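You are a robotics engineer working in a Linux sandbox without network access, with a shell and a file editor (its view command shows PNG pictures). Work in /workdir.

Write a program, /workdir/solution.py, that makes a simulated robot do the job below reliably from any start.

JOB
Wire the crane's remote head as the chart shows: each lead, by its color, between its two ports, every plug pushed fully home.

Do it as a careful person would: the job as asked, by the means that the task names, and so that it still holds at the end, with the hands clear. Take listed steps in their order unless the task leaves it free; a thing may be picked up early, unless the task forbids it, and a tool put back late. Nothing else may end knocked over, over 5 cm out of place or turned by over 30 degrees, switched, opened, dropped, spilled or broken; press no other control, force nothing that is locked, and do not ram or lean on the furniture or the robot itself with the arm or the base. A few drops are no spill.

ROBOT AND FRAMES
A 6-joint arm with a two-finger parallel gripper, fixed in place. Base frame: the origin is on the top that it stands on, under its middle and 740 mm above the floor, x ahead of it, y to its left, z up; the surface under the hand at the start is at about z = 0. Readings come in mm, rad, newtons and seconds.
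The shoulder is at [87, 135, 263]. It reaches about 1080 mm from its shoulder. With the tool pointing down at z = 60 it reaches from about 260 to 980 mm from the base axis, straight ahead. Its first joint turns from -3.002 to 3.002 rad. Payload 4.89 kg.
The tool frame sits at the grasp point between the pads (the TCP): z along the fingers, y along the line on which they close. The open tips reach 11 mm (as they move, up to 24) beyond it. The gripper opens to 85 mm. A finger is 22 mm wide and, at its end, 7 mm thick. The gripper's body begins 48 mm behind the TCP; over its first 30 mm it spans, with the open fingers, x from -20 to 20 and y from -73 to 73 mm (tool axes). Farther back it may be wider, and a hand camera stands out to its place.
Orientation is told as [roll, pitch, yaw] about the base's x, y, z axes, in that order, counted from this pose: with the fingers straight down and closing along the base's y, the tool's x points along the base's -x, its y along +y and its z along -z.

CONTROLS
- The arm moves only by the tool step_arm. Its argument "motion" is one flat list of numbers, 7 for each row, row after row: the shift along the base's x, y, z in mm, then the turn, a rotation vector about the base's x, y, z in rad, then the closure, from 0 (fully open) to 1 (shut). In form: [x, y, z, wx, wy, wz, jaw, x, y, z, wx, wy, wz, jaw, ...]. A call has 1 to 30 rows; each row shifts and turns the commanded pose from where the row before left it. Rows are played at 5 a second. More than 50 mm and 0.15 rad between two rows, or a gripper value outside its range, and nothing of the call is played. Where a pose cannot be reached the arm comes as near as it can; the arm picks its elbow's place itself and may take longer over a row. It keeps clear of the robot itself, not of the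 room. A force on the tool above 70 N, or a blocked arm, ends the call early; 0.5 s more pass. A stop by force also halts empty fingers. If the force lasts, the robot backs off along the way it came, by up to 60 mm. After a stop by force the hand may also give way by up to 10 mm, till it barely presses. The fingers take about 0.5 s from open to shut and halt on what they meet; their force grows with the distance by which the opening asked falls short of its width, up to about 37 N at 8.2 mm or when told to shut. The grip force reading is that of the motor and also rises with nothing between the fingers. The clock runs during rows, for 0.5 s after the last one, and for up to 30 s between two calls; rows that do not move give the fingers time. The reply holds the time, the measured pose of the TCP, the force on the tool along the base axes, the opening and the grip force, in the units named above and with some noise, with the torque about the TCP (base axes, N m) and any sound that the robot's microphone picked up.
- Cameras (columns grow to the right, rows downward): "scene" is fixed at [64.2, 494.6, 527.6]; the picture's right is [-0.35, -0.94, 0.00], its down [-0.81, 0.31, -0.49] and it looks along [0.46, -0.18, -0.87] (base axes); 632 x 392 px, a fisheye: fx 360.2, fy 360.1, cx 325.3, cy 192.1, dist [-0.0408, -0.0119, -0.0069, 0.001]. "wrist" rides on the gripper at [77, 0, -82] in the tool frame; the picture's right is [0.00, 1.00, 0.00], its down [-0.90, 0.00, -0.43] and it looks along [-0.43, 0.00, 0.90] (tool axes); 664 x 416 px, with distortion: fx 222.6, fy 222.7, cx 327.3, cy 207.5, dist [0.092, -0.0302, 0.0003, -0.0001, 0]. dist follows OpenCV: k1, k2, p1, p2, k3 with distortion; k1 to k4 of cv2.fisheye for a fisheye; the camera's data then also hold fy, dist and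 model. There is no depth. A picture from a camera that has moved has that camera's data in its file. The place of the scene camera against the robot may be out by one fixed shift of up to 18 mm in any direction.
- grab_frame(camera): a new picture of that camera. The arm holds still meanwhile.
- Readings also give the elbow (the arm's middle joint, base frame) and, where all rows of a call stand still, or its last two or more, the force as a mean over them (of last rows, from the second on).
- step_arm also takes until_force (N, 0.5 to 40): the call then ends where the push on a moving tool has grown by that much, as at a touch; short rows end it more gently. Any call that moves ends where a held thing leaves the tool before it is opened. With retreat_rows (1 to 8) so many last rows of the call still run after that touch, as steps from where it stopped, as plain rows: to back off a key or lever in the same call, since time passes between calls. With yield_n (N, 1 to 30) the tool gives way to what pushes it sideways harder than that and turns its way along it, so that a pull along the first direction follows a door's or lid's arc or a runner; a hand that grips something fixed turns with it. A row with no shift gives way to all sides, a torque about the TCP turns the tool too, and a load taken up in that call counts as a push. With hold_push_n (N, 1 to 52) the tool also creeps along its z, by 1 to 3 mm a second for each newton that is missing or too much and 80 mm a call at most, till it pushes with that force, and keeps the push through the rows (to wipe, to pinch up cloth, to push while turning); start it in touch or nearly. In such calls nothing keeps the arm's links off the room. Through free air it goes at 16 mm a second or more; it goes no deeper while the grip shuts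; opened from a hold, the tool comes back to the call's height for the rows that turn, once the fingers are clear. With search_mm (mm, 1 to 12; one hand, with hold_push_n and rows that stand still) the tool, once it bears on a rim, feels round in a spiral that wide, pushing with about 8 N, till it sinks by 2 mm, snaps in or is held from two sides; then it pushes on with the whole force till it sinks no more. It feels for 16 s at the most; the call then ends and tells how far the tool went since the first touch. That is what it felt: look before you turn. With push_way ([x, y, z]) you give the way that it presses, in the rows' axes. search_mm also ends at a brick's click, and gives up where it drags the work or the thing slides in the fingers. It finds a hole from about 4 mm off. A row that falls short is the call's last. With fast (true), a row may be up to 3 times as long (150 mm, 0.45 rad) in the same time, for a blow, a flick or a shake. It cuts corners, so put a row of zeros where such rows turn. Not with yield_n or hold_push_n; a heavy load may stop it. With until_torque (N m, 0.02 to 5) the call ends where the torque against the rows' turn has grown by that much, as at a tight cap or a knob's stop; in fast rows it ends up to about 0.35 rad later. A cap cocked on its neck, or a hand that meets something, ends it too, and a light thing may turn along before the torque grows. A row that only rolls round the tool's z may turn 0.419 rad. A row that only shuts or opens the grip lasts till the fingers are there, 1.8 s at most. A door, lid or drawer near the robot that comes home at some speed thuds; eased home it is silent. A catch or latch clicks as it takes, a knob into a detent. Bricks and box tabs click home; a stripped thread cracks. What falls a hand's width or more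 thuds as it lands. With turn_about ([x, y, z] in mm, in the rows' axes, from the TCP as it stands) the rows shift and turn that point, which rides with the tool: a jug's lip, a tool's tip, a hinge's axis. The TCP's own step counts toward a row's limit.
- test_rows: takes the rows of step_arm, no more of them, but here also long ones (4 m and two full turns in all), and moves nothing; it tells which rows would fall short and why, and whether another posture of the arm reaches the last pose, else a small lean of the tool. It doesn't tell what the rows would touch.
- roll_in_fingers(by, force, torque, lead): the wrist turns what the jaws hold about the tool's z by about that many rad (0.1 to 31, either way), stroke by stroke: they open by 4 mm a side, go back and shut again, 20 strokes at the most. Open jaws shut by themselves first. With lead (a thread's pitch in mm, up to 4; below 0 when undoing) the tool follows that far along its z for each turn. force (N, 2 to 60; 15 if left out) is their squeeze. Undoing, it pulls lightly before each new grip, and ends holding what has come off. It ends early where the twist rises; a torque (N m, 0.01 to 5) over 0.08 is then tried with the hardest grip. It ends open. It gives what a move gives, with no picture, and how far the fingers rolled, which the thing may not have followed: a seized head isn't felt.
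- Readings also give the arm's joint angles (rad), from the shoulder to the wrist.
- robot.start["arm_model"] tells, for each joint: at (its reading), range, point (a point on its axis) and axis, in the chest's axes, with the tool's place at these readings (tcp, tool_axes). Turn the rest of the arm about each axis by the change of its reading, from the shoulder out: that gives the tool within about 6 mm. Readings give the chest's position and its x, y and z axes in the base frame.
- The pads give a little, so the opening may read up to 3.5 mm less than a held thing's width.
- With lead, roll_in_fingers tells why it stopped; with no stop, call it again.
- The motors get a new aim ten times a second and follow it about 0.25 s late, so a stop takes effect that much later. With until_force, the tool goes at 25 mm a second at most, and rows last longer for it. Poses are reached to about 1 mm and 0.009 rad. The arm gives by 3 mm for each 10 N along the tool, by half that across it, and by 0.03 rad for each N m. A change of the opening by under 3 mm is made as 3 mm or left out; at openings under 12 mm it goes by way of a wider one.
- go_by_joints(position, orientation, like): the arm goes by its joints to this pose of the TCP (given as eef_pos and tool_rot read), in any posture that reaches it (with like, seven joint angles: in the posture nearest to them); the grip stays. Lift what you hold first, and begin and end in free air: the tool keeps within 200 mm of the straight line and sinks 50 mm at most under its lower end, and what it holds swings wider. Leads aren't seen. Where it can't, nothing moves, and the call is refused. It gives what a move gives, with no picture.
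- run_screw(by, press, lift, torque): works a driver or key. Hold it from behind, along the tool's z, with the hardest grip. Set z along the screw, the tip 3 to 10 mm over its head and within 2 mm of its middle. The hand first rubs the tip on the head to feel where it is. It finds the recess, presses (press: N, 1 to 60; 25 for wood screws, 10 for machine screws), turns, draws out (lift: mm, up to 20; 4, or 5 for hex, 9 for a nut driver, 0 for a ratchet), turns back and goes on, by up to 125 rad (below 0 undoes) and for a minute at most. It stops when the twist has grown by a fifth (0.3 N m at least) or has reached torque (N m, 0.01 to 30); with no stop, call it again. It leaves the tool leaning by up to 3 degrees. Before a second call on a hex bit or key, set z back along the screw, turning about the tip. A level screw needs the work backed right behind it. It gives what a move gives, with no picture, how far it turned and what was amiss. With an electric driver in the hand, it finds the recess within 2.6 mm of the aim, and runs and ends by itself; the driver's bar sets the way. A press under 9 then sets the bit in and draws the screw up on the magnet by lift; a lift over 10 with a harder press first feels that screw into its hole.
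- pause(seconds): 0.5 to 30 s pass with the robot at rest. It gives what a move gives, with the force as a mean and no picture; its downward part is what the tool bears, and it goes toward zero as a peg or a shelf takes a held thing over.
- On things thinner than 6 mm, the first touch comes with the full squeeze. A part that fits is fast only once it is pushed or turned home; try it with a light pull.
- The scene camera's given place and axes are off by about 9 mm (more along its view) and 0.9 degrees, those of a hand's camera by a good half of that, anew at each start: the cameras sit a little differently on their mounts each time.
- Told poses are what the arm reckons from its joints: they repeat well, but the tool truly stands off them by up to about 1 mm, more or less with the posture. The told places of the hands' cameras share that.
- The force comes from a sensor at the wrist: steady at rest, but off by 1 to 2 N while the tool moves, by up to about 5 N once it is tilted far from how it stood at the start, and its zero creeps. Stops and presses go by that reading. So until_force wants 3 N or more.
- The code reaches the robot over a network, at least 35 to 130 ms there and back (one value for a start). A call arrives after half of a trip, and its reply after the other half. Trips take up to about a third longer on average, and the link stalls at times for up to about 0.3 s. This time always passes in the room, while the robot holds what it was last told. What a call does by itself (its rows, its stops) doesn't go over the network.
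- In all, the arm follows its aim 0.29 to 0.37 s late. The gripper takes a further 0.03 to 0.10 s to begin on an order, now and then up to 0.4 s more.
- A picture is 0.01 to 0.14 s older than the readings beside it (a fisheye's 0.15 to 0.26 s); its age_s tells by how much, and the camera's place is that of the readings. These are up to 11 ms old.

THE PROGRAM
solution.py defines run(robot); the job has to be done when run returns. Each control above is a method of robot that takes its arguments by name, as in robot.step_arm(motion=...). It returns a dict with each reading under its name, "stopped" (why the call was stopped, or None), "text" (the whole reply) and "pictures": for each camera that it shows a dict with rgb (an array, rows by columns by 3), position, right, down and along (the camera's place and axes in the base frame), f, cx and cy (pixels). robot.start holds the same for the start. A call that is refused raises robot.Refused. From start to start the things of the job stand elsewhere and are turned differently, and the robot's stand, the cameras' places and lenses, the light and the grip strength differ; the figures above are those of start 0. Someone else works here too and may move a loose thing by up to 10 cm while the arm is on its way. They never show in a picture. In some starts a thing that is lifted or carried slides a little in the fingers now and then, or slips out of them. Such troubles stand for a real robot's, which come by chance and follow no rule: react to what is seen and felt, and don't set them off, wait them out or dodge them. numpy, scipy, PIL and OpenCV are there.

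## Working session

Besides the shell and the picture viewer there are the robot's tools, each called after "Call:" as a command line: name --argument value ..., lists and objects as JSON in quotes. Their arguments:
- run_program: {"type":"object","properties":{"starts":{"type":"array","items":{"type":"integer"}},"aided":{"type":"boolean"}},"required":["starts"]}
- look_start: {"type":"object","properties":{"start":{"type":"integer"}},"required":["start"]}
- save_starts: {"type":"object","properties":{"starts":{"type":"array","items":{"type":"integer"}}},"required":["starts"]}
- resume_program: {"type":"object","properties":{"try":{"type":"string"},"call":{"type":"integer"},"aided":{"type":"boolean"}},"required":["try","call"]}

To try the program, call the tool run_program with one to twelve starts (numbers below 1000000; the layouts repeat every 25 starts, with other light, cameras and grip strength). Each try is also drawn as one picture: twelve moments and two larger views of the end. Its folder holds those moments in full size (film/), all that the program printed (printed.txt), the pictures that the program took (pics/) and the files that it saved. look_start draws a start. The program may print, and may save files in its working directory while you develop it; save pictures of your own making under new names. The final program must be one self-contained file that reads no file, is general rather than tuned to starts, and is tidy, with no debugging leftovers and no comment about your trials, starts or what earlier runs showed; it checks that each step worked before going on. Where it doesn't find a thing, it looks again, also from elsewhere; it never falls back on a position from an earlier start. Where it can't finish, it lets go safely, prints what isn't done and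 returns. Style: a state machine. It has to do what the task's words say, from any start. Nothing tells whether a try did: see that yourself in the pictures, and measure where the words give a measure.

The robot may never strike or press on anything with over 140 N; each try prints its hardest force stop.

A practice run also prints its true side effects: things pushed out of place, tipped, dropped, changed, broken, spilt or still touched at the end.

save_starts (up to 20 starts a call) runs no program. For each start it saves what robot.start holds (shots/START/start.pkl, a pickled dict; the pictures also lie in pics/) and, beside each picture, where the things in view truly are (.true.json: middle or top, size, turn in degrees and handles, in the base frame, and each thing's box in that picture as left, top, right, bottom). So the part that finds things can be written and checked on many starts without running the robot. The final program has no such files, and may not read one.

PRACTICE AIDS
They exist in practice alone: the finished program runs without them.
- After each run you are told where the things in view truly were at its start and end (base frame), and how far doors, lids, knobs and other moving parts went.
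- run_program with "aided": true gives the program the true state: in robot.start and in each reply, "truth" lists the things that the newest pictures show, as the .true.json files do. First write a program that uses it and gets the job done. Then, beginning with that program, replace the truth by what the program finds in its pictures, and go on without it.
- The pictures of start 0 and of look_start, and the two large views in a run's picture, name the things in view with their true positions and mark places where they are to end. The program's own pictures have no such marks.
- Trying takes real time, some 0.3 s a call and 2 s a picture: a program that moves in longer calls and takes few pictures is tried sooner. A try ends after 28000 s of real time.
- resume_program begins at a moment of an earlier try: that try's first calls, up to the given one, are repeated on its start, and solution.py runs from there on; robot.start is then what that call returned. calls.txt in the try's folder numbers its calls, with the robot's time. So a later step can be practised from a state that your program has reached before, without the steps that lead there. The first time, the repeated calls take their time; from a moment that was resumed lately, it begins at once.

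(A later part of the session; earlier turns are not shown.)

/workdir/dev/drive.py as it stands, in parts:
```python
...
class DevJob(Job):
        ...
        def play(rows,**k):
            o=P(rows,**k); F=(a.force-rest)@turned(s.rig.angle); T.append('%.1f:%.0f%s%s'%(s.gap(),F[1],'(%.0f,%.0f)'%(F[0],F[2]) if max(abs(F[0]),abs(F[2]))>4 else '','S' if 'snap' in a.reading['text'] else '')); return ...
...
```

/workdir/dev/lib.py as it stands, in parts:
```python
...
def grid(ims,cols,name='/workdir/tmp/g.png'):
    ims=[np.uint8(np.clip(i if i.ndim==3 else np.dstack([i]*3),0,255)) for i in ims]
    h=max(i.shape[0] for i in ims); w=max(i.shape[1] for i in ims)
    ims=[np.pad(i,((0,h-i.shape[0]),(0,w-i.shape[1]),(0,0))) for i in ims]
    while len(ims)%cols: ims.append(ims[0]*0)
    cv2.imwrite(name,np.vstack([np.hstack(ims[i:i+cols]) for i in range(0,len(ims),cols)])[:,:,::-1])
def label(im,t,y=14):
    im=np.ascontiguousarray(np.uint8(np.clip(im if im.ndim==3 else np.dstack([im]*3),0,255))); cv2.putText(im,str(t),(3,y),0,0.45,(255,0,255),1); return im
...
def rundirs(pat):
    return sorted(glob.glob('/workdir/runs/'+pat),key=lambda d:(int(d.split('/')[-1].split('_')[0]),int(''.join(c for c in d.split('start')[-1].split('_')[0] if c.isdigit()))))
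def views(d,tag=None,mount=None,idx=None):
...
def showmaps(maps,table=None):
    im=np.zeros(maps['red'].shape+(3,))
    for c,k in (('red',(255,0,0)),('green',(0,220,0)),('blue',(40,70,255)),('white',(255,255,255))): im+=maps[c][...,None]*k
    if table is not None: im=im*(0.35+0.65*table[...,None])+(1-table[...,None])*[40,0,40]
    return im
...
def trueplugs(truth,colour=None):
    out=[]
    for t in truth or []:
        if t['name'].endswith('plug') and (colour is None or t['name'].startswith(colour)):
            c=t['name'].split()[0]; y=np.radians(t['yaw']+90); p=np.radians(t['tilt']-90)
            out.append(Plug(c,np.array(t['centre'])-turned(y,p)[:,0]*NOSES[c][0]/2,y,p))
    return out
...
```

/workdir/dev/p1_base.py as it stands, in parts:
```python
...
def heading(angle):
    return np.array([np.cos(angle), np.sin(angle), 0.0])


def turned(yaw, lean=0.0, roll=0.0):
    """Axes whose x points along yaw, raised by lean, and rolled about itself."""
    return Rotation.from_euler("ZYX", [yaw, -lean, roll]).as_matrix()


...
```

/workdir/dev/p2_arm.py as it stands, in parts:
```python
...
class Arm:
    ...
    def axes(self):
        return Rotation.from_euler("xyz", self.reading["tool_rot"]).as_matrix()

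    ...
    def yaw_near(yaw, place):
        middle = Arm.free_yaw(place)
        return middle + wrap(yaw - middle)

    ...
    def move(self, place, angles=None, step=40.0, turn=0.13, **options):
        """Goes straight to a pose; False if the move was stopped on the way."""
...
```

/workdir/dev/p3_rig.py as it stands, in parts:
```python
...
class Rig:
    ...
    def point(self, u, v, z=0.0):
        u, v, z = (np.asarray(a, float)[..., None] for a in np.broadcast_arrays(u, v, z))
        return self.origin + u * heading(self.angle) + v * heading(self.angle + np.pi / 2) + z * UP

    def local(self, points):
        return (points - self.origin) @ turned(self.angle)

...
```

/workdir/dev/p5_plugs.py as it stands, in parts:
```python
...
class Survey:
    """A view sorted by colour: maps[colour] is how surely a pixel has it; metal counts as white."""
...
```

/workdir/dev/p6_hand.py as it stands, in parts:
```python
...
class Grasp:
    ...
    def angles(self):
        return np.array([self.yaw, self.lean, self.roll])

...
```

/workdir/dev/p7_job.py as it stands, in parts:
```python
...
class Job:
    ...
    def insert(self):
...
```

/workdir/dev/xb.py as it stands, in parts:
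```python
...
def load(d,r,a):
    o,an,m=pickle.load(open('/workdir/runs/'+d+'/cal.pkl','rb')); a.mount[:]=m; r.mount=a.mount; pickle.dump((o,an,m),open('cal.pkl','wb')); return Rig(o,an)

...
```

```bash
cd /workdir; cat > tmp/lg.py <<'E'
import sys,re,glob
d=glob.glob('/workdir/runs/'+sys.argv[1])[0]; lo=int(sys.argv[2]) if len(sys.argv)>2 else 0; hi=int(sys.argv[3]) if len(sys.argv)>3 else 9999; c=0; pend=[]
for l in open(d+'/log.txt'):
    l=re.sub(r' cpu[\d.]+','',l.rstrip()).replace('controller','ctl').replace(' tp0','').replace('FIND_PLUG','FIND').replace('INSPECT','INSP').replace('CHECK_PORT','CHK')
    m=re.match(r'\[(\d+)\|',l)
    if not m: pend.append(l.strip()); continue
    c=int(m.group(1))
    if 'CHK -> ' in l or 'FIND -> INSP' in l and len(sys.argv)<5: l=l.split(' err')[0] if 'FIND -> INSP' in l else l
    if lo<=c<=hi: print(l.replace(' -> ','>'),' ; '.join(pend))
    pend=[]
E
python tmp/lg.py 019_start1 30 200; echo; python tmp/lg.py 019_start3 30 130
```

```text
[33|16] FIND>INSP white (-122,169,6) hd80 m0.84 
[35|17] INSP>GRASP white (-122,169,6) hd78 m0.82 err(-0.2,0.6,-0.5) dy-0.7>monitor VIDEO grasp lean0 roll0 back3 lift1.5 op36 swing-78 foul0 clr99
[39|19] GRASP>CARRY w21.1 held(3.0,0.0,-19.1) 
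[45|20] CARRY>INSERT inhand err(0.9,-0.3,0.2) pitch0 yaw0 
[49|21] INSERT>CHK  push 9.7:0 7.5:2 6.0:5 4.0:7(2,-6) 1.5:7 -0.7:7S -2.0:13 True
[61|21] CHK>FIND  seated? monitor VIDEO True m0.74 (0.4,-1.5,0.0) true (-0.5,-0.2,-0.3)
[64|22] FIND>INSP white (-213,200,6) hd79 m0.85 
[66|23] INSP>GRASP white (-214,201,6) hd80 m0.91 err(0.5,0.1,-0.5) dy-0.9>head VIDEO grasp lean-33 roll0 back4 lift5.5 op36 swing-80 foul230 clr97 ; grasp lean25 roll-13 back10 lift1.0 op36 swing-80 foul5 clr117
[70|25] GRASP>MOVE_ASIDE w21.6 
[76|26] MOVE_ASIDE>FIND to (-158,224,6) 
[81|26] FIND>INSP white (-166,219,6) hd104 m0.86 
[83|27] INSP>GRASP white (-166,221,10) hd105 m0.79 SIDE err(0.2,0.9,3.5) dy0.5>head VIDEO grasp lean0 roll0 back3 lift1.5 op28 swing-105 foul4 clr122
[87|29] GRASP>CARRY w21.1 held(2.8,-0.0,-14.9) 
[93|30] CARRY>INSERT inhand err(0.2,-0.7,-4.0) pitch0 yaw1 
[97|31] INSERT>CHK  push 9.4:-0 8.4:3 8.3:13 False ; push 2.8:9 2.1:15 -1.8:10S True
[110|31] CHK>FIND  seated? head VIDEO True m0.84 (-1.2,-0.2,0.0) true (-0.5,-0.1,0.9)
[114|32] FIND>INSP red (-62,58,6) hd-73 m0.82 
[116|33] INSP>GRASP red (-62,58,6) hd-72 m0.71 err(-1.1,1.3,-0.5) dy1.0>battery OUT grasp lean-33 roll0 back0 lift1.5 op28 swing72 foul12 clr10
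[120|35] GRASP>CARRY w13.2 held(0.8,0.0,-24.8) 
[127|36] CARRY>INSERT inhand err(1.4,-0.3,0.1) pitch0 yaw-1 
[131|37] INSERT>CHK  push 10.9:-0 9.2:3 8.2:5 6.7:8 6.0:11 5.1:15 1.4:13S True
[142|37] CHK>FIND  seated? battery OUT False m0.51 (-0.8,-2.2,0.0) true (-0.5,-0.2,-0.3)
[145|38] FIND>INSP red (181,4,6) hd3 m0.89 
[151|41] INSP>FIND  
[158|43] FIND>INSP red (-73,110,6) hd-68 m0.82 
[179|53] INSP>FIND red (-74,109,6) hd-65 m0.59 err(-2.0,2.4,-0.5) dy2.4>battery OUT 
[183|55] FIND>INSP red (180,7,6) hd2 m0.89 
[189|58] INSP>FIND  
[196|60] FIND>INSP red (-72,110,6) hd-69 m0.76 

[33|16] FIND>INSP white (-131,170,7) hd69 m0.84 
[35|17] INSP>GRASP white (-131,170,7) hd68 m0.84 err(-0.4,0.5,-0.5) dy-0.3>monitor VIDEO grasp lean0 roll0 back3 lift1.5 op36 swing-68 foul0 clr101
[39|19] GRASP>CARRY w21.3 held(3.4,0.0,-18.6) 
[45|20] CARRY>INSERT inhand err(0.8,0.1,0.3) pitch1 yaw1 
[49|21] INSERT>PUT_DOWN  push 20.7:0 20.7:0 20.7:0 20.7:0 20.7:0 20.7:0 20.7:0 20.7:0 20.7:0 20.7:0 20.7:0 20.7:0 20.7:0 20.7:0 False ; push 21.1:-1 21.1:-0 21.1:-0 21.1:-0 21.1:-0 21.1:-0 21.0:-0 21.0:-0 21.0:-0 21.0:-0 21.1:-0 21.1:-0 21.1:-0 21.2:-0 False
[83|21] PUT_DOWN>FIND  
[87|21] FIND>INSP white (-387,106,7) hd-25 m0.88 
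[89|22] INSP>GRASP white (-387,107,7) hd-26 m0.85 err(-0.7,0.2,-0.5) dy0.6>monitor VIDEO grasp lean0 roll0 back3 lift1.5 op36 swing26 foul0 clr62
[94|24] GRASP>FIND w36.1 
[102|25] FIND>INSP white (-391,108,11) hd-31 m0.85 SIDE 
[105|26] INSP>GRASP white (-391,108,11) hd-31 m0.85 SIDE err(-0.6,-0.2,3.5) dy0.1>monitor VIDEO grasp lean0 roll0 back11 lift5.5 op28 swing31 foul541 clr66 ; grasp lean0 roll13 back2 lift5.5 op28 swing31 foul78 clr27
[110|28] GRASP>FIND w28.0 
[118|29] FIND>INSP white (-392,107,7) hd-30 m0.89 
[120|30] INSP>GRASP white (-391,108,11) hd-31 m0.86 SIDE err(-0.3,-0.1,3.5) dy-0.2>monitor VIDEO grasp lean0 roll0 back11 lift5.5 op28 swing31 foul603 clr65 ; grasp lean0 roll-13 back2 lift5.5 op28 swing31 foul71 clr45
[125|32] GRASP>FIND w28.0 
```

```bash
cd /workdir; sed -n '46,51p;95,101p' runs/019_start3/moves.txt | cut -c1-260; grep -n "MEASURE" runs/019_start*/log.txt | grep FIND_PLUG; python - <<'E'
import pickle
o=pickle.load(open('/workdir/shots/3/start.pkl','rb'))
print(o['text'][:600]); print(o['arm_model'])
E
```

```text
46 CARRY t 70.6 6 {} [604.6, -109.6, 86.8] [0.002, -0.001, -1.166] F [0.0, -0.1, 0.0] w 21.3 28.1 q7 0.723  []
47 CARRY t 74.3 15 {} [367.0, 13.3, 87.2] [0.0, -0.003, -2.348] F [-0.2, -0.1, 0.5] w 21.3 28.4 q7 1.943  []
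48 PIC 20 CARRY
49 CARRY t 76.0 5 {} [333.5, -19.3, 72.9] [0.0, -0.003, -2.348] F [0.0, 0.2, -0.1] w 21.3 27.9 q7 1.77  []
50 INSERT t 76.8 3 {} [332.6, -20.3, 70.9] [0.002, -0.003, -2.348] F [0.2, 0.2, 0.2] w 21.3 28.0 q7 1.765  []
51 INSERT t 77.7 2 {} [332.5, -20.3, 70.9] [0.0, -0.003, -2.348] F [0.1, 0.1, 0.0] w 21.3 27.9 q7 1.765  []
95 GRASP t 152.3 3 {} [423.2, -50.4, 90.7] [-0.004, -0.002, -2.817] F [-0.5, -0.5, 0.5] w 36.4 0.1 q7 2.304  []
96 GRASP t 153.8 4 {} [414.0, -31.5, 55.7] [-0.004, 0.0, -2.817] F [0.0, -0.1, 0.5] w 36.4 0.1 q7 2.339  []
97 PIC 24 GRASP
98 GRASP t 154.9 2 {} [406.5, -17.7, 45.2] [-0.004, -0.002, -2.817] F [-0.1, -0.4, 0.5] w 36.4 0.1 q7 2.367  []
99 GRASP t 157.2 8 {'until_force': 6} [400.8, -7.2, 30.0] [-0.005, -0.002, -2.815] F [-0.4, -1.1, 1.8] w 36.4 0.1 q7 2.389  []
100 GRASP t 158.4 2 {} [400.6, -7.1, 30.0] [0.005, 0.005, -2.815] F [0.2, -0.2, 0.0] w 0.0 22.3 q7 2.391  ['mean force: [-0.11, -0.29, 1.06]']
101 GRASP t 159.7 2 {} [400.7, -7.1, 30.0] [0.005, 0.005, -2.815] F [0.2, 0.0, 0.2] w 36.1 0.1 q7 2.391  ['mean force: [0.16, -0.14, -0.04]']
runs/019_start1/log.txt:2:[13|6] MEASURE_PORTS -> FIND_PLUG (130.3,-690.4,0.3) -90.05 (1.5,-2.0,-5.1,1.7,4.9,-3.9) cpu0.7
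runs/019_start2/log.txt:2:[13|6] MEASURE_PORTS -> FIND_PLUG (640.1,230.4,0.1) 0.05 (3.5,0.4,-4.1,-4.3,-6.9,6.8) cpu0.7
runs/019_start3/log.txt:2:[13|6] MEASURE_PORTS -> FIND_PLUG (580.1,-325.3,-0.1) -44.99 (0.1,-1.2,2.8,-7.8,6.7,1.7) cpu0.7
runs/019_start4/log.txt:2:[13|6] MEASURE_PORTS -> FIND_PLUG (640.5,231.0,-0.1) 0.02 (7.0,3.7,-8.4,-1.1,9.1,-10.3) cpu0.7
time: 0.0
eef_pos: [618.9, 94.8, 385.7]
tool_rot: [0.0, 0.0, 0.0]
contact_force: [0.0, 0.0, 0.0]
moment: [0.0, 0.0, 0.0]
grip_width: 85.1
grip_force: 0.1
joint angles: [-0.07, 0.148, 0.0, 1.564, 1.712, 1.571, -0.07]
elbow: [123.0, 3.0, 683.0]
chest position: [0.1, 0.1, 262.9]
chest axes: [[1.0, -0.0002, 0.0], [0.0002, 1.0, 0.0], [0.0, 0.0, 1.0]]
{'at': [-0.06981, 0.14835, 0.0, 1.56416, 1.71234, 1.57097, -0.06929], 'range': [[-2.96706, 2.96706], [-1.65806, 1.95477], [0.0, 0.0], [0.03491, 2.86234], [-1.15192, 4.76475], [-2.96706, 2.96706], [-3.05433, 3.05433]], 'point': [[60.0, 0.0, 0.0], [69.6, 137.7, 0.0], [69.6, 137.7, 0.0], [123.2, 2.6, 420.4], [510.3, -24.5, 365.0], [519.2, 102.2, 365.0], [618.9, 95.2, 265.0]], 'axis': [[0.0, 0.0, 1.0], [0.0698, 0.9976, 0.0], [0.0, 0.0, 0.0], [0.0698, 0.9976, 0.0], [-0.0698, -0.9976, 0.0], [-0.9976, 0.0698, 0.0002], [-0.0002, -0.0002, -1.0]], 'slides': [False, False, False, False, False, False, False], 'tcp': [618.8, 95.2, 122.9], 'tool_axes': [[-1.0, 0.0005, 0.0002], [0.0005, 1.0, -0.0002], [-0.0002, -0.0002, -1.0]]}
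```

```bash
cd /workdir; cat > tmp/pm.py <<'E'
"""pm.py RUN idx-list [maps] : pictures (and maps) of a run"""
import sys
from dev.lib import *
ims=[]
for spec in sys.argv[2:]:
    r,idx=spec.split(':'); d=rundirs(r)[0]; o,an,m=pickle.load(open(d+'/cal.pkl','rb')); rig=Rig(o,an)
    V=views(d,mount=m,idx=[int(i) for i in idx.split(',')])
    for v in V:
        ims.append(label(v.rgb,f'{r} {v.i} {v.tag}'))
        if sys.argv[1]=='m': S=Survey(v,rig); ims.append(showmaps(S.maps,S.table))
sc=0.75 if len(ims)>9 else 1
grid([cv2.resize(np.uint8(np.clip(i,0,255)),None,fx=sc,fy=sc,interpolation=cv2.INTER_AREA) for i in ims],4 if sc<1 else (2 if len(ims) in(2,4) else 3))
E
python tmp/pm.py m 019_start1:23,27,28,37,51,52
```

```text
(no output)
```

View /workdir/tmp/g.png

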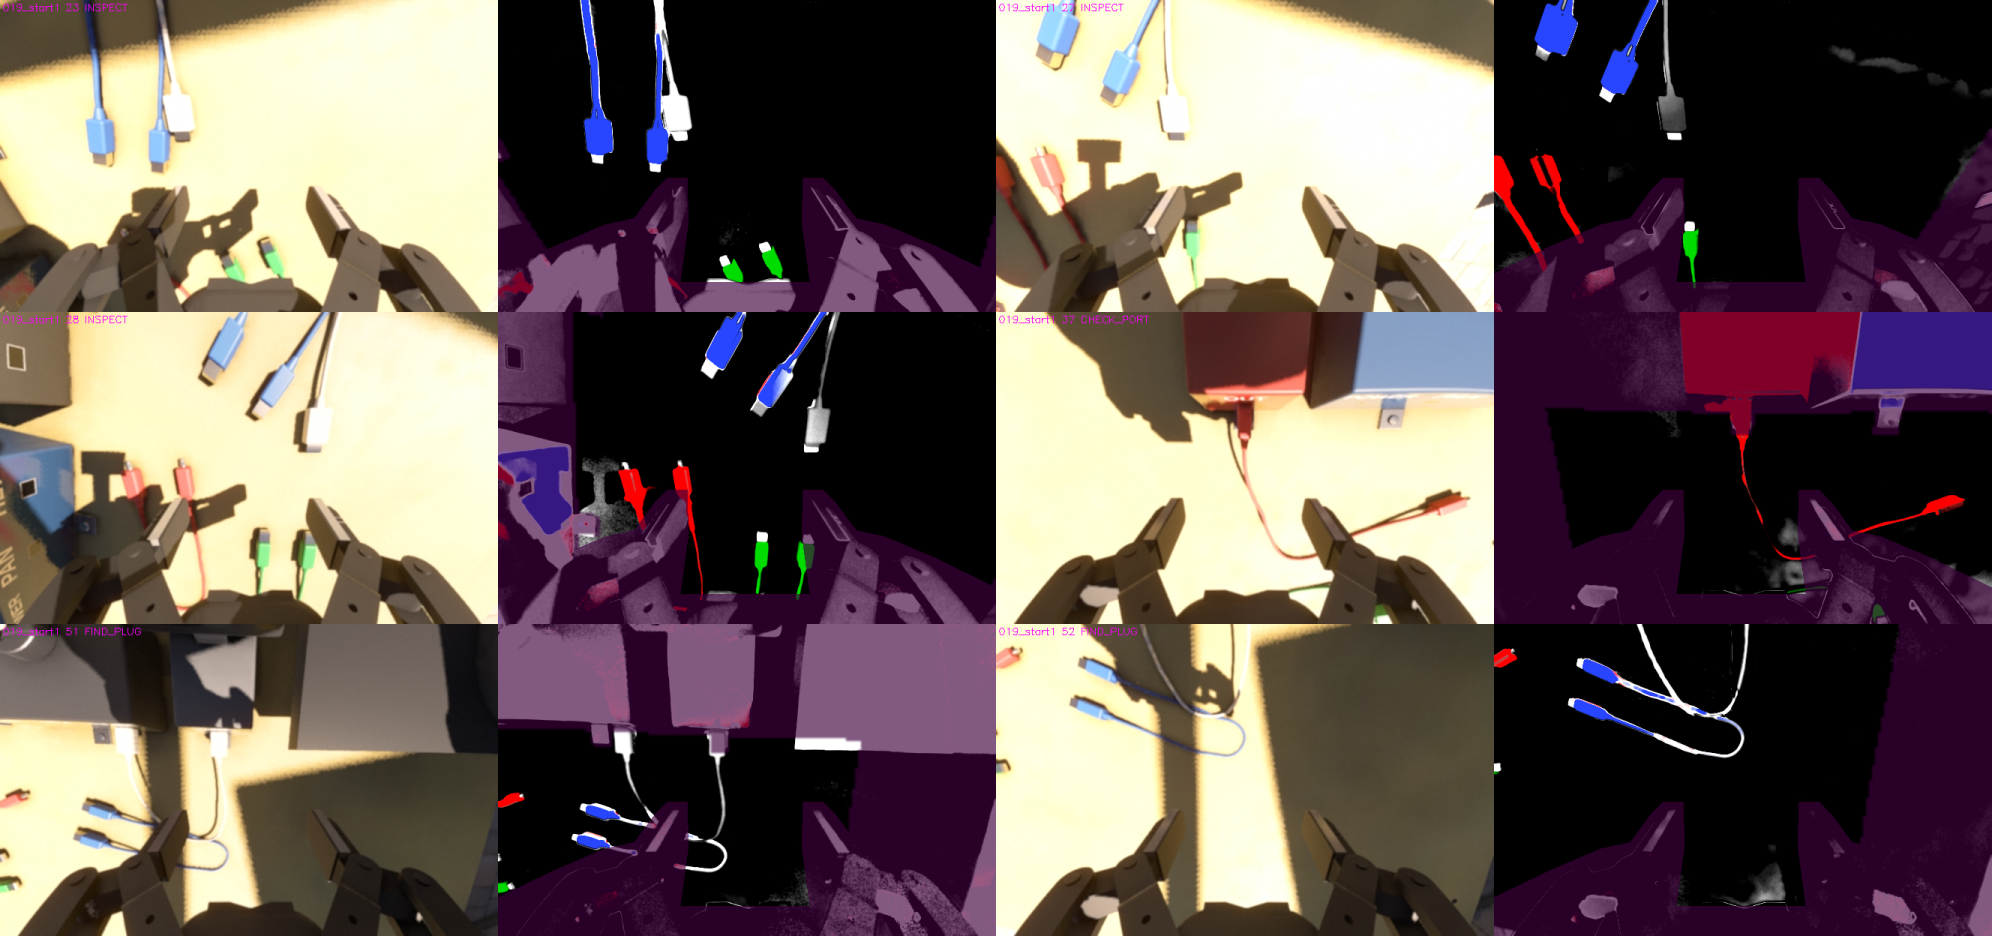

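```bash
cd /workdir; python tmp/lg.py 019_start2 90 270 | cut -c1-250; echo; python tmp/lg.py 019_start4 150 400 | cut -c1-250
```

```text
[92|27] CHK>FIND  seated? head VIDEO True m0.84 (0.2,0.4,0.0) true (-0.1,0.3,-0.1)
[96|28] FIND>INSP red (12,80,6) hd-109 m0.86 
[98|29] INSP>GRASP red (10,81,6) hd-109 m0.89 err(-0.9,0.1,-0.5) dy0.4>battery OUT no grasp ; grasp lean-25 roll13 back18 lift1.0 op28 swing109 foul123 clr41
[103|31] GRASP>MOVE_ASIDE w14.0 
[111|32] MOVE_ASIDE>FIND to (-50,81,6) 
[116|32] FIND>INSP red (-48,83,6) hd-111 m0.84 
[118|33] INSP>GRASP red (-48,83,6) hd-111 m0.88 err(-0.4,0.4,-0.5) dy-0.0>battery OUT no grasp ; grasp lean0 roll0 back2 lift1.0 op28 swing111 foul26 clr15
[123|35] GRASP>MOVE_ASIDE w13.2 
[130|36] MOVE_ASIDE>FIND to (-90,101,6) 
[135|36] FIND>INSP red (-90,103,6) hd-112 m0.85 
[137|37] INSP>GRASP red (-90,103,6) hd-112 m0.89 err(-0.2,1.0,-0.5) dy0.1>battery OUT grasp lean-33 roll0 back0 lift1.5 op28 swing112 foul0 clr13
[142|39] GRASP>CARRY w13.2 held(0.1,0.0,-24.8) 
[149|40] CARRY>INSERT inhand err(0.0,-0.5,-0.3) pitch0 yaw-0 
[153|41] INSERT>CHK  push 11.1:0 8.7:2 7.1:5 6.0:6 5.1:10 4.3:14 -0.1:10S True
[164|41] CHK>FIND  seated? battery OUT True m0.84 (-0.8,-1.8,0.0) true (-0.1,0.4,-0.1)
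[167|42] FIND>INSP red (203,5,6) hd0 m0.93 
[169|43] INSP>FIND  
[176|45] FIND>INSP red (6,144,6) hd-62 m0.86 
[179|46] INSP>GRASP red (6,144,6) hd-61 m0.85 err(0.3,1.0,-0.5) dy0.0>ctl POWER grasp lean-33 roll0 back4 lift5.5 op28 swing61 foul440 clr66 ; grasp lean0 roll0 back-14 lift1.0 op28 swing61 foul0 clr64
[183|48] GRASP>MOVE_ASIDE w13.2 
[189|49] MOVE_ASIDE>FIND to (-36,161,6) 
[194|49] FIND>INSP red (-34,157,6) hd-81 m0.83 
[196|50] INSP>GRASP red (-35,157,6) hd-80 m0.82 err(-0.1,1.0,-0.5) dy0.6>ctl POWER grasp lean-33 roll0 back4 lift5.5 op28 swing80 foul362 clr96 ; grasp lean0 roll0 back-14 lift1.0 op28 swing80 foul48 clr86
[200|52] GRASP>MOVE_ASIDE w13.2 
[206|53] MOVE_ASIDE>FIND to (-65,157,6) 
[211|53] FIND>INSP red (200,-1,6) hd0 m0.86 
[213|54] INSP>FIND  
[220|56] FIND>INSP red (-64,161,6) hd-82 m0.84 
[223|57] INSP>GRASP red (-64,160,6) hd-81 m0.84 err(-0.6,0.5,-0.5) dy0.2>ctl POWER grasp lean-33 roll0 back-3 lift1.5 op28 swing81 foul45 clr99
[227|59] GRASP>CARRY w13.2 held(3.1,0.0,-23.3) 
[233|60] CARRY>INSERT inhand err(0.4,-0.3,-0.3) pitch0 yaw-0 
[237|61] INSERT>CHK  push 10.8:-0 8.4:2 6.9:6 5.5:8 4.8:12 0.8:8S 0.1:14 True
[248|61] CHK>FIND  seated? ctl POWER True m0.88 (-0.3,-1.4,0.0) true (-0.1,0.5,-0.1)
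[251|62] FIND>INSP green (-113,144,7) hd-115 m0.85 
[253|63] INSP>GRASP green (-113,145,7) hd-115 m0.90 err(-0.9,-0.1,0.0) dy-0.4>ctl PAN grasp lean-33 roll0 back0 lift1.5 op30 swing115 foul0 clr50
[257|65] GRASP>CARRY w14.8 held(-0.4,-0.0,-24.1) 
[263|66] CARRY>INSERT inhand err(0.8,-0.1,-0.7) pitch0 yaw-1 
[267|67] INSERT>CHK  push 13.3:0 11.3:1 9.9:4 6.9:3 5.7:8 5.0:12 1.0:8S 0.3:14 True

[156|39] CHK>FIND  seated? ctl POWER True m0.77 (0.4,-2.7,0.0) true (-0.4,-1.0,0.1)
[159|40] FIND>INSP green (-50,128,7) hd-90 m0.90 
[161|41] INSP>GRASP green (-51,127,7) hd-90 m0.90 err(-1.2,-0.3,0.0) dy0.2>ctl PAN grasp lean-33 roll0 back4 lift5.5 op30 swing90 foul108 clr30
[165|43] GRASP>CARRY w15.2 held(-0.7,-0.0,-29.7) 
[171|44] CARRY>INSERT inhand err(1.7,-0.1,-0.2) pitch0 yaw-1 
[175|45] INSERT>CHK  push 13.9:1 11.4:1 10.1:4 8.8:6 6.3:6 5.2:11 4.4:14 0.1:10S True
[187|45] CHK>FIND  seated? ctl PAN True m0.59 (0.8,-2.3,0.0) true (-0.4,-0.5,0.2)
[190|46] FIND>INSP green (-50,180,7) hd-88 m0.88 
[192|47] INSP>GRASP green (-51,180,7) hd-89 m0.88 err(-1.0,-0.3,0.0) dy0.5>head PAN grasp lean-33 roll0 back0 lift1.5 op30 swing89 foul0 clr66
[196|49] GRASP>CARRY w15.2 held(0.0,-0.0,-24.6) 
[202|50] CARRY>INSERT inhand err(1.2,-0.6,0.2) pitch0 yaw-0 
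[206|51] INSERT>CHK  push 13.0:0 11.2:2 9.5:5 6.9:4 6.0:8 5.2:11 1.4:8S 0.2:13 True
[218|51] CHK>FIND  seated? head PAN True m0.91 (-0.0,0.0,0.0) true (-0.4,-1.4,0.1)
[221|52] FIND>INSP blue (-257,105,7) hd87 m0.86 
[223|53] INSP>GRASP blue (-255,104,7) hd88 m0.82 err(-0.6,1.0,-1.7) dy1.3 tp-6>head TILT grasp lean0 roll0 back3 lift1.5 op30 swing-88 foul274 clr6 ; grasp lean0 roll-13 back2 lift1.0 op30 swing-88 foul40 clr20
[227|55] GRASP>FIND w29.6 
[231|56] FIND>INSP blue (-268,95,7) hd80 m0.80 
[233|57] INSP>GRASP blue (-267,94,7) hd81 m0.77 err(-0.5,0.6,-1.6) dy0.8 tp-5>head TILT grasp lean-33 roll0 back4 lift1.5 op30 swing-81 foul160 clr6
[237|59] GRASP>FIND w30.0 
[241|60] FIND>INSP blue (-291,70,7) hd66 m0.80 
[243|61] INSP>GRASP blue (-290,70,7) hd67 m0.83 err(-1.5,0.7,-1.4) dy0.6 tp-3>head TILT grasp lean0 roll0 back3 lift1.5 op30 swing-67 foul0 clr6
[247|63] GRASP>CARRY w14.8 held(2.9,-0.0,-18.1) 
[253|64] CARRY>INSERT inhand err(1.9,-0.9,0.4) pitch-3 yaw1 
[257|65] INSERT>PUT_DOWN  push 13.3:1 12.0:2 11.1:5 8.1:6 7.3:13 6.5:18 6.0:24 False ; push 8.1:17(9,-6) False
[270|65] PUT_DOWN>FIND  
[274|65] FIND>INSP blue (-173,132,7) hd39 m0.86 
[276|66] INSP>GRASP blue (-173,132,7) hd39 m0.86 err(-1.5,0.9,0.0) dy0.2>head TILT grasp lean0 roll0 back3 lift1.5 op30 swing-39 foul0 clr38
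[280|68] GRASP>CARRY w15.2 held(3.5,0.0,-18.1) 
[286|69] CARRY>INSERT inhand err(1.5,-0.4,0.3) pitch0 yaw-0 
[290|70] INSERT>CHK  push 13.3:0 10.8:1 9.7:5 6.8:5 5.7:9 4.7:14 0.8:9S 0.5:15 True
[302|70] CHK>FIND  seated? head TILT True m0.84 (0.2,0.3,0.0) true (-0.4,-1.4,0.1)
[306|71] FIND>INSP blue (-129,162,7) hd43 m0.83 
[308|72] INSP>GRASP blue (-128,161,7) hd44 m0.83 err(-0.6,1.2,0.0) dy0.6>ctl TILT grasp lean0 roll0 back3 lift1.5 op30 swing-44 foul14 clr55
[312|74] GRASP>CARRY w14.8 held(2.9,0.0,-18.4) 
[318|75] CARRY>INSERT inhand err(1.3,-0.5,-0.4) pitch0 yaw-0 
[322|76] INSERT>CHK  push 13.6:0 11.6:2 10.2:5 7.3:4 6.5:8 5.1:12 1.3:8S 0.3:14 True
[334|76] CHK>FIND  seated? ctl TILT True m0.90 (0.0,-1.3,0.0) true (-0.4,-1.5,0.1)
[337|77] FIND>CHECK_ALL  
[337|77] CHECK_ALL>FIND  seated? head VIDEO False m0.00 (0.1,-8.8,0.0) true (-115.4,-0.3,0.1) ; seated? monitor VIDEO True m0.87 (-0.7,1.6,0.0) true (-0.4,-0.3,0.1) ; seated? head PAN True m0.94 (-0.0,-0.1,0.0) true (-0.4,-0.4,0.1) ; seated? head TIL
[345|81] FIND>INSP white (-194,145,11) hd69 m0.81 SIDE 
[347|82] INSP>GRASP white (-194,145,11) hd70 m0.88 SIDE err(7.5,3.4,-0.5) dy-122.4>head VIDEO grasp lean0 roll0 back-1 lift1.5 op28 swing-70 foul6 clr34
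[351|84] GRASP>FIND w28.0 
[359|85] FIND>INSP white (-188,143,11) hd70 m0.71 SIDE 
[363|87] INSP>GRASP white (-189,144,11) hd71 m0.78 SIDE err(2.6,4.8,-0.5) dy-57.2>head VIDEO grasp lean0 roll0 back11 lift1.5 op22 swing-71 foul459 clr35 ; grasp lean0 roll0 back18 lift1.0 op28 swing-71 foul4 clr36
[367|89] GRASP>MOVE_ASIDE w12.8 
[373|90] MOVE_ASIDE>FIND to (-157,112,11) 
[378|90] FIND>INSP white (-157,114,11) hd71 m0.81 SIDE 
[380|91] INSP>GRASP white (-157,114,11) hd71 m0.88 SIDE err(-0.2,1.0,-0.5) dy-4.3>head VIDEO grasp lean0 roll0 back3 lift1.5 op28 swing-71 foul1 clr14
[384|93] GRASP>FIND w28.0 
[392|94] FIND>INSP white (-157,114,11) hd71 m0.80 SIDE 
[394|95] INSP>GRASP white (-157,114,11) hd71 m0.87 SIDE err(-0.1,0.9,-0.5) dy-4.2>head VIDEO grasp lean0 roll0 back3 lift1.5 op28 swing-71 foul4 clr14
[398|97] GRASP>FIND w28.0 
```

```bash
cd /workdir; grep -n "heard" runs/019_start4/moves.txt | cut -c1-200 | grep -v "snap'" ; sed -n '228,243p' runs/019_start4/moves.txt | cut -c1-200; python tmp/pm.py p 019_start4:53,55,56,57,59,60,63,64,65,77,82,93
```

```text
275:275 FIND_PLUG t 429.1 28 {} [419.0, 392.0, 160.2] [0.004, 0.274, 1.576] F [1.6, 1.0, 0.0] w 85.2 0.0 q7 -0.883  ['heard: pop']
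228 GRASP t 333.7 4 {} [384.0, 340.7, 84.6] [-0.227, -0.005, -0.028] F [1.0, 0.9, 0.2] w 29.6 0.1 q7 0.658  []
229 GRASP t 335.2 4 {} [384.1, 340.5, 51.6] [-0.227, -0.005, -0.028] F [0.9, 0.9, 0.7] w 29.6 0.5 q7 0.658  []
230 PIC 55 GRASP
231 GRASP t 336.7 3 {} [384.1, 340.3, 89.9] [-0.225, -0.005, -0.028] F [0.7, 0.3, 0.0] w 29.6 0.1 q7 0.658  []
232 FIND_PLUG t 341.1 18 {} [380.8, 441.3, 161.4] [0.002, 0.264, 1.571] F [0.8, 0.6, 0.0] w 85.2 0.1 q7 -0.775  []
233 PIC 56 FIND_PLUG
234 INSPECT t 345.3 16 {} [438.0, 379.4, 76.0] [0.001, 0.141, -0.176] F [-0.8, 0.5, 0.0] w 85.2 0.1 q7 0.663  []
235 PIC 57 INSPECT
236 INSPECT t 347.0 4 {} [415.2, 293.6, 102.9] [0.003, 0.141, -0.175] F [-0.7, 0.4, -0.2] w 85.2 0.1 q7 0.525  []
237 PIC 58 INSPECT
238 GRASP t 353.7 29 {} [356.4, 327.5, 83.5] [0.004, 0.581, 2.988] F [1.2, -1.4, 2.2] w 30.0 0.0 q7 -2.3  []
239 GRASP t 355.3 4 {} [356.5, 327.7, 49.6] [0.006, 0.581, 2.986] F [1.3, -1.2, 2.5] w 30.0 0.3 q7 -2.299  []
240 PIC 59 GRASP
241 GRASP t 357.1 4 {} [356.7, 327.8, 90.1] [-0.004, 0.578, 2.978] F [1.0, -0.9, 1.2] w 30.0 0.2 q7 -2.293  []
242 FIND_PLUG t 360.9 15 {} [372.4, 379.0, 162.0] [-0.003, 0.264, 1.571] F [1.3, 1.0, 0.1] w 85.2 0.0 q7 -0.846  []
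243 PIC 60 FIND_PLUG
```

View /workdir/tmp/g.png

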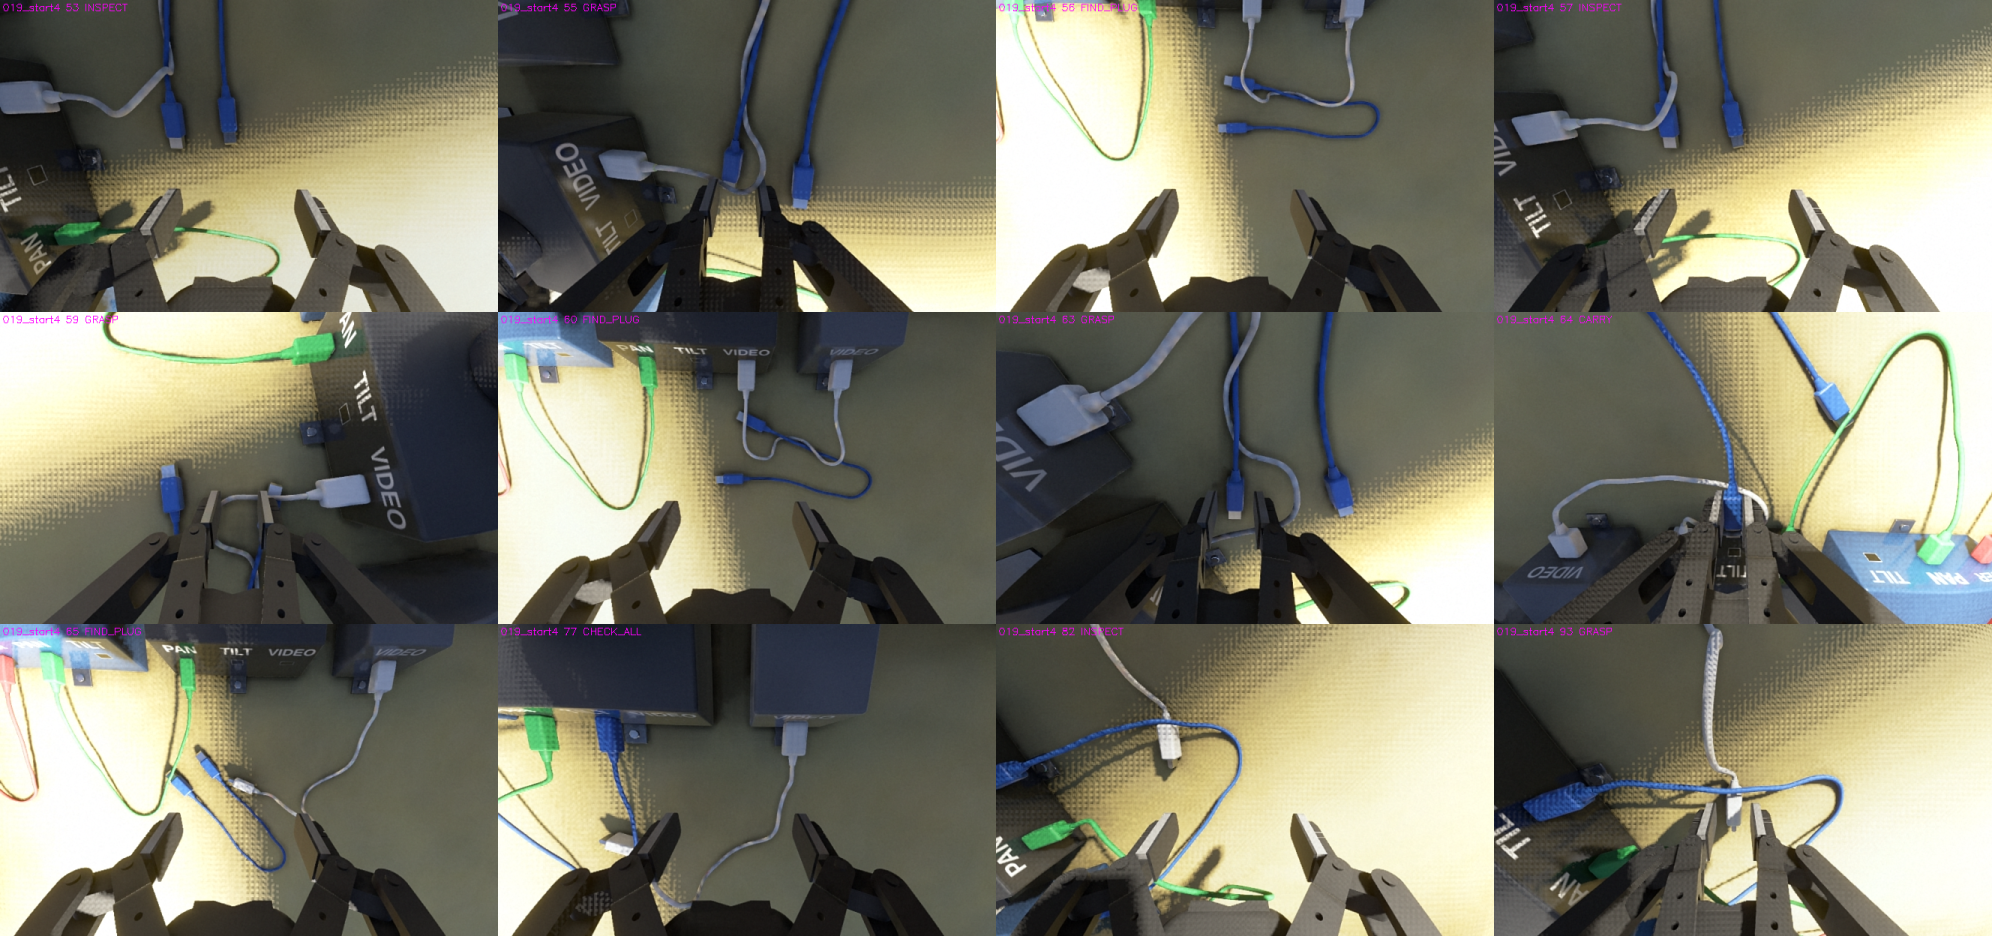

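```bash
cd /workdir; cp solution.py tmp/sol_drive.py; cat > solution.py <<'E'
import sys; sys.path.insert(0,"/workdir")
from dev.drive import *
def run(robot):
    r=Rec(robot); a=Arm(r); o,an,m=pickle.load(open('/workdir/runs/019_start3/cal.pkl','rb')); rig=Rig(o,an)
    def test(place,ang,full=False):
        rv=Rotation.from_matrix(turned(*ang)@a.axes.T).as_rotvec()
        yaw=ang[0]-a.angles[0]
        mid=turned(ang[0]); rv2=Rotation.from_matrix(turned(*ang)@mid.T).as_rotvec()
        rows=[0,0,0,0,0,yaw,.75, 0,0,0,*rv2,.75, *(place-a.place),0,0,0,.75]
        t=robot.test_rows(motion=[float(x) for x in rows])['text']
        return t.replace('\n',' | ')
    print(a.place,a.angles,a.reading['joint angles'])
    for half,lean in ((0,0),(0,10),(0,20),(0,30),(0,-15),(np.pi,-33),(np.pi,-15),(np.pi,-45)):
        p=rig.point(-390,12,40); ang=(a.yaw_near(rig.inward+half,p),D(lean),0)
        print(round(half),lean,test(p+18.5*turned(*ang)[:,2],ang)[:420])
    a.move(rig.point(-390,40,72)); a.move(rig.point(-390,30,58)); print(a.reading['text'])
    a.play([[-2,-2,0,0,0,0],[0]*6]); print(a.reading['text'])
E
```

```text
(no output)
```

Call:
resume_program --try "019_start3" --call 47 --aided true

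```text
start 3: the program ran to its end; ended at 79 s after 11 calls; force stops 0; side effects: none; picture: runs/020_start3/film.png
truly, at the start (base frame, mm): red lead middle [757.0, -333.0, 3.0]; red plug middle [711.0, -228.0, 7.0], turned 37.0 degrees; red plug middle [669.0, -259.0, 7.0], turned 37.0 degrees; green lead middle [620.0, -215.0, 3.0]; green plug middle [559.0, -164.0, 7.0], turned 15.0 degrees; green plug middle [509.0, -177.0, 7.0], turned 15.0 degrees; blue lead middle [462.0, 38.0, 3.0]; blue plug middle [587.0, -2.0, 7.0], turned -119.0 degrees; blue plug middle [562.0, -47.0, 7.0], turned -119.0 degrees; white lead middle [552.0, -58.0, 3.0]; white plug middle [657.0, -97.0, 7.0], turned -157.0 degrees; white plug middle [609.0, -117.0, 7.0], turned -157.0 degrees
truly, at the end (base frame, mm): red lead middle [757.0, -333.0, 3.0]; red plug middle [711.0, -228.0, 7.0], turned 37.0 degrees; red plug middle [669.0, -259.0, 7.0], turned 37.0 degrees; green lead middle [620.0, -215.0, 3.0]; green plug middle [559.0, -164.0, 7.0], turned 15.0 degrees; green plug middle [509.0, -177.0, 7.0], turned 15.0 degrees; blue lead middle [465.0, 47.0, 3.0]; blue plug middle [587.0, -2.0, 7.0], turned -119.0 degrees; blue plug middle [559.0, -45.0, 7.0], turned -121.0 degrees; white lead middle [437.0, 32.0, 6.0]; white plug middle [509.0, -69.0, 7.0], turned 171.0 degrees; white plug middle [358.0, -34.0, 7.0], turned 111.0 degrees; wiring chart middle [336.0, -418.0, 183.0], turned 136.0 degrees
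[367.2  13.3  87. ] [-2.347  0.004  0.   ] [-0.405, 0.042, 0.0, 2.681, 2.724, 1.574, 1.943]
0 0 would fall short: row 3 (row 3: the arm would meet the robot's body; short by 31.0 mm and 0.0 rad; no clear posture reaches the last pose from here; it does with the tool turned by [0.192, 0.192, 0.0] rad about the base axes)
0 10 every row is in reach
0 20 every row is in reach
0 30 every row is in reach
0 -15 would fall short: row 3 (row 3: the arm would meet the robot's body; short by 87.0 mm and 0.052 rad; another posture of the arm reaches the last pose)
3 -33 every row is in reach
3 -15 every row is in reach
3 -45 every row is in reach
time: 77.4
eef_pos: [332.2, -20.4, 71.4]
tool_rot: [0.0, 0.002, -2.347]
contact_force: [-0.3, 0.2, 0.2]
moment: [-0.04, -0.03, -0.02]
grip_width: 21.3
grip_force: 0.0
joint angles: [-0.59, 0.047, 0.0, 2.789, 2.838, 1.569, 1.758]
elbow: [80.9, -4.9, 688.0]
out of reach, approached as far as the arm can: row 1 (row 1: the arm would meet the robot's body; short by 17.0 mm and 0.0 rad)
joints allow a turn about the tool's z of: [1.222, -4.712]
chest position: [0.1, 0.1, 262.9]
chest axes: [[1.0, 0.0, 0.0], [0.0, 1.0, 0.0], [0.0, 0.0, 1.0]]
time: 78.5
eef_pos: [332.2, -20.4, 71.4]
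tool_rot: [0.0, 0.002, -2.347]
contact_force: [-0.3, 0.4, 0.0]
moment: [-0.07, -0.03, -0.01]
grip_width: 21.3
grip_force: 0.0
joint angles: [-0.59, 0.047, 0.0, 2.789, 2.838, 1.569, 1.758]
elbow: [80.9, -4.9, 688.0]
joints allow a turn about the tool's z of: [1.222, -4.712]
chest position: [0.1, 0.1, 262.9]
chest axes: [[1.0, 0.0, 0.0], [0.0, 1.0, 0.0], [0.0, 0.0, 1.0]]
```

```bash
cd /workdir; d=$(ls -d runs/* | tail -1); cat $d/printed.txt | cut -c1-460
```

```text
[367.2  13.3  87. ] [-2.347  0.004  0.   ] [-0.405, 0.042, 0.0, 2.681, 2.724, 1.574, 1.943]
0 0 would fall short: row 3 (row 3: the arm would meet the robot's body; short by 31.0 mm and 0.0 rad; no clear posture reaches the last pose from here; it does with the tool turned by [0.192, 0.192, 0.0] rad about the base axes)
0 10 every row is in reach
0 20 every row is in reach
0 30 every row is in reach
0 -15 would fall short: row 3 (row 3: the arm would meet the robot's body; short by 87.0 mm and 0.052 rad; another posture of the arm reaches the last pose)
3 -33 every row is in reach
3 -15 every row is in reach
3 -45 every row is in reach
time: 77.4
eef_pos: [332.2, -20.4, 71.4]
tool_rot: [0.0, 0.002, -2.347]
contact_force: [-0.3, 0.2, 0.2]
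moment: [-0.04, -0.03, -0.02]
grip_width: 21.3
grip_force: 0.0
joint angles: [-0.59, 0.047, 0.0, 2.789, 2.838, 1.569, 1.758]
elbow: [80.9, -4.9, 688.0]
out of reach, approached as far as the arm can: row 1 (row 1: the arm would meet the robot's body; short by 17.0 mm and 0.0 rad)
joints allow a turn about the tool's z of: [1.222, -4.712]
chest position: [0.1, 0.1, 262.9]
chest axes: [[1.0, 0.0, 0.0], [0.0, 1.0, 0.0], [0.0, 0.0, 1.0]]
time: 78.5
eef_pos: [332.2, -20.4, 71.4]
tool_rot: [0.0, 0.002, -2.347]
contact_force: [-0.3, 0.4, 0.0]
moment: [-0.07, -0.03, -0.01]
grip_width: 21.3
grip_force: 0.0
joint angles: [-0.59, 0.047, 0.0, 2.789, 2.838, 1.569, 1.758]
elbow: [80.9, -4.9, 688.0]
joints allow a turn about the tool's z of: [1.222, -4.712]
chest position: [0.1, 0.1, 262.9]
chest axes: [[1.0, 0.0, 0.0], [0.0, 1.0, 0.0], [0.0, 0.0, 1.0]]
```

```bash
cd /workdir; cp tmp/sol_drive.py solution.py; cat > tmp/c2.py <<'E'
from dev.lib import *
C=pickle.load(open('/workdir/tmp/cal.pkl','rb')); ims=[]; K=dict(red=(255,40,40),green=(0,220,0),blue=(70,110,255),white=(255,255,255))
nom=[((640,230),0),((580,-325),-45),((230,-690),-90),((130,-690),-90),((180,-690),-90)]
ALL={}
for d in rundirs('01[012]_start*'):
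    n=int(d.split('start')[-1]); meta=pickle.load(open(d+'/meta.pkl','rb'))
    if d in C: o,a,_=C[d]
    else: o,a=np.array([640,230,0.]),0
    if n==23: o,a,_=pickle.load(open('runs/013_start23/cal.pkl','rb'))
    rig=Rig(o,a); T={}
    for m in meta[:12]:
        for t in m['truth'] or []:
            k=(t['name'],tuple(np.round(np.array(t['centre'])/12)))
            T.setdefault(k,t)
    ALL[n]=(rig,list(T.values()))
for n in sorted(ALL):
    rig,T=ALL[n]; im=np.zeros((220,400,3),np.uint8)+25; P=lambda p:np.int32([(280-rig.local(np.array(p,float))[0])/2,rig.local(np.array(p,float))[1]/2+6])
    for c in COLOURS:
        us=[p.u for p in PORTS if p.colour==c]; cv2.ellipse(im,(int((280-np.mean(us))/2),26),(int(abs(us[0]-us[1])/4),75),0,0,180,tuple(int(x*.35) for x in K[c]),1)
    for t in T:
        c=t['name'].split()[0]
        if t['name'].endswith('lead'): cv2.polylines(im,[np.array([P(p) for p in t['corners']])],True,K[c],1)
    for p in trueplugs(T): cv2.line(im,tuple(P(p.centre-16*heading(p.yaw))),tuple(P(p.centre+22*heading(p.yaw))),K[p.colour],6)
    cv2.rectangle(im,(0,0),(399,219),(90,90,90),1); ims.append(label(im,'%d %.0f'%(n,np.degrees(rig.angle)),212))
grid(ims,5)
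E
python tmp/c2.py
```

```text
(no output)
```

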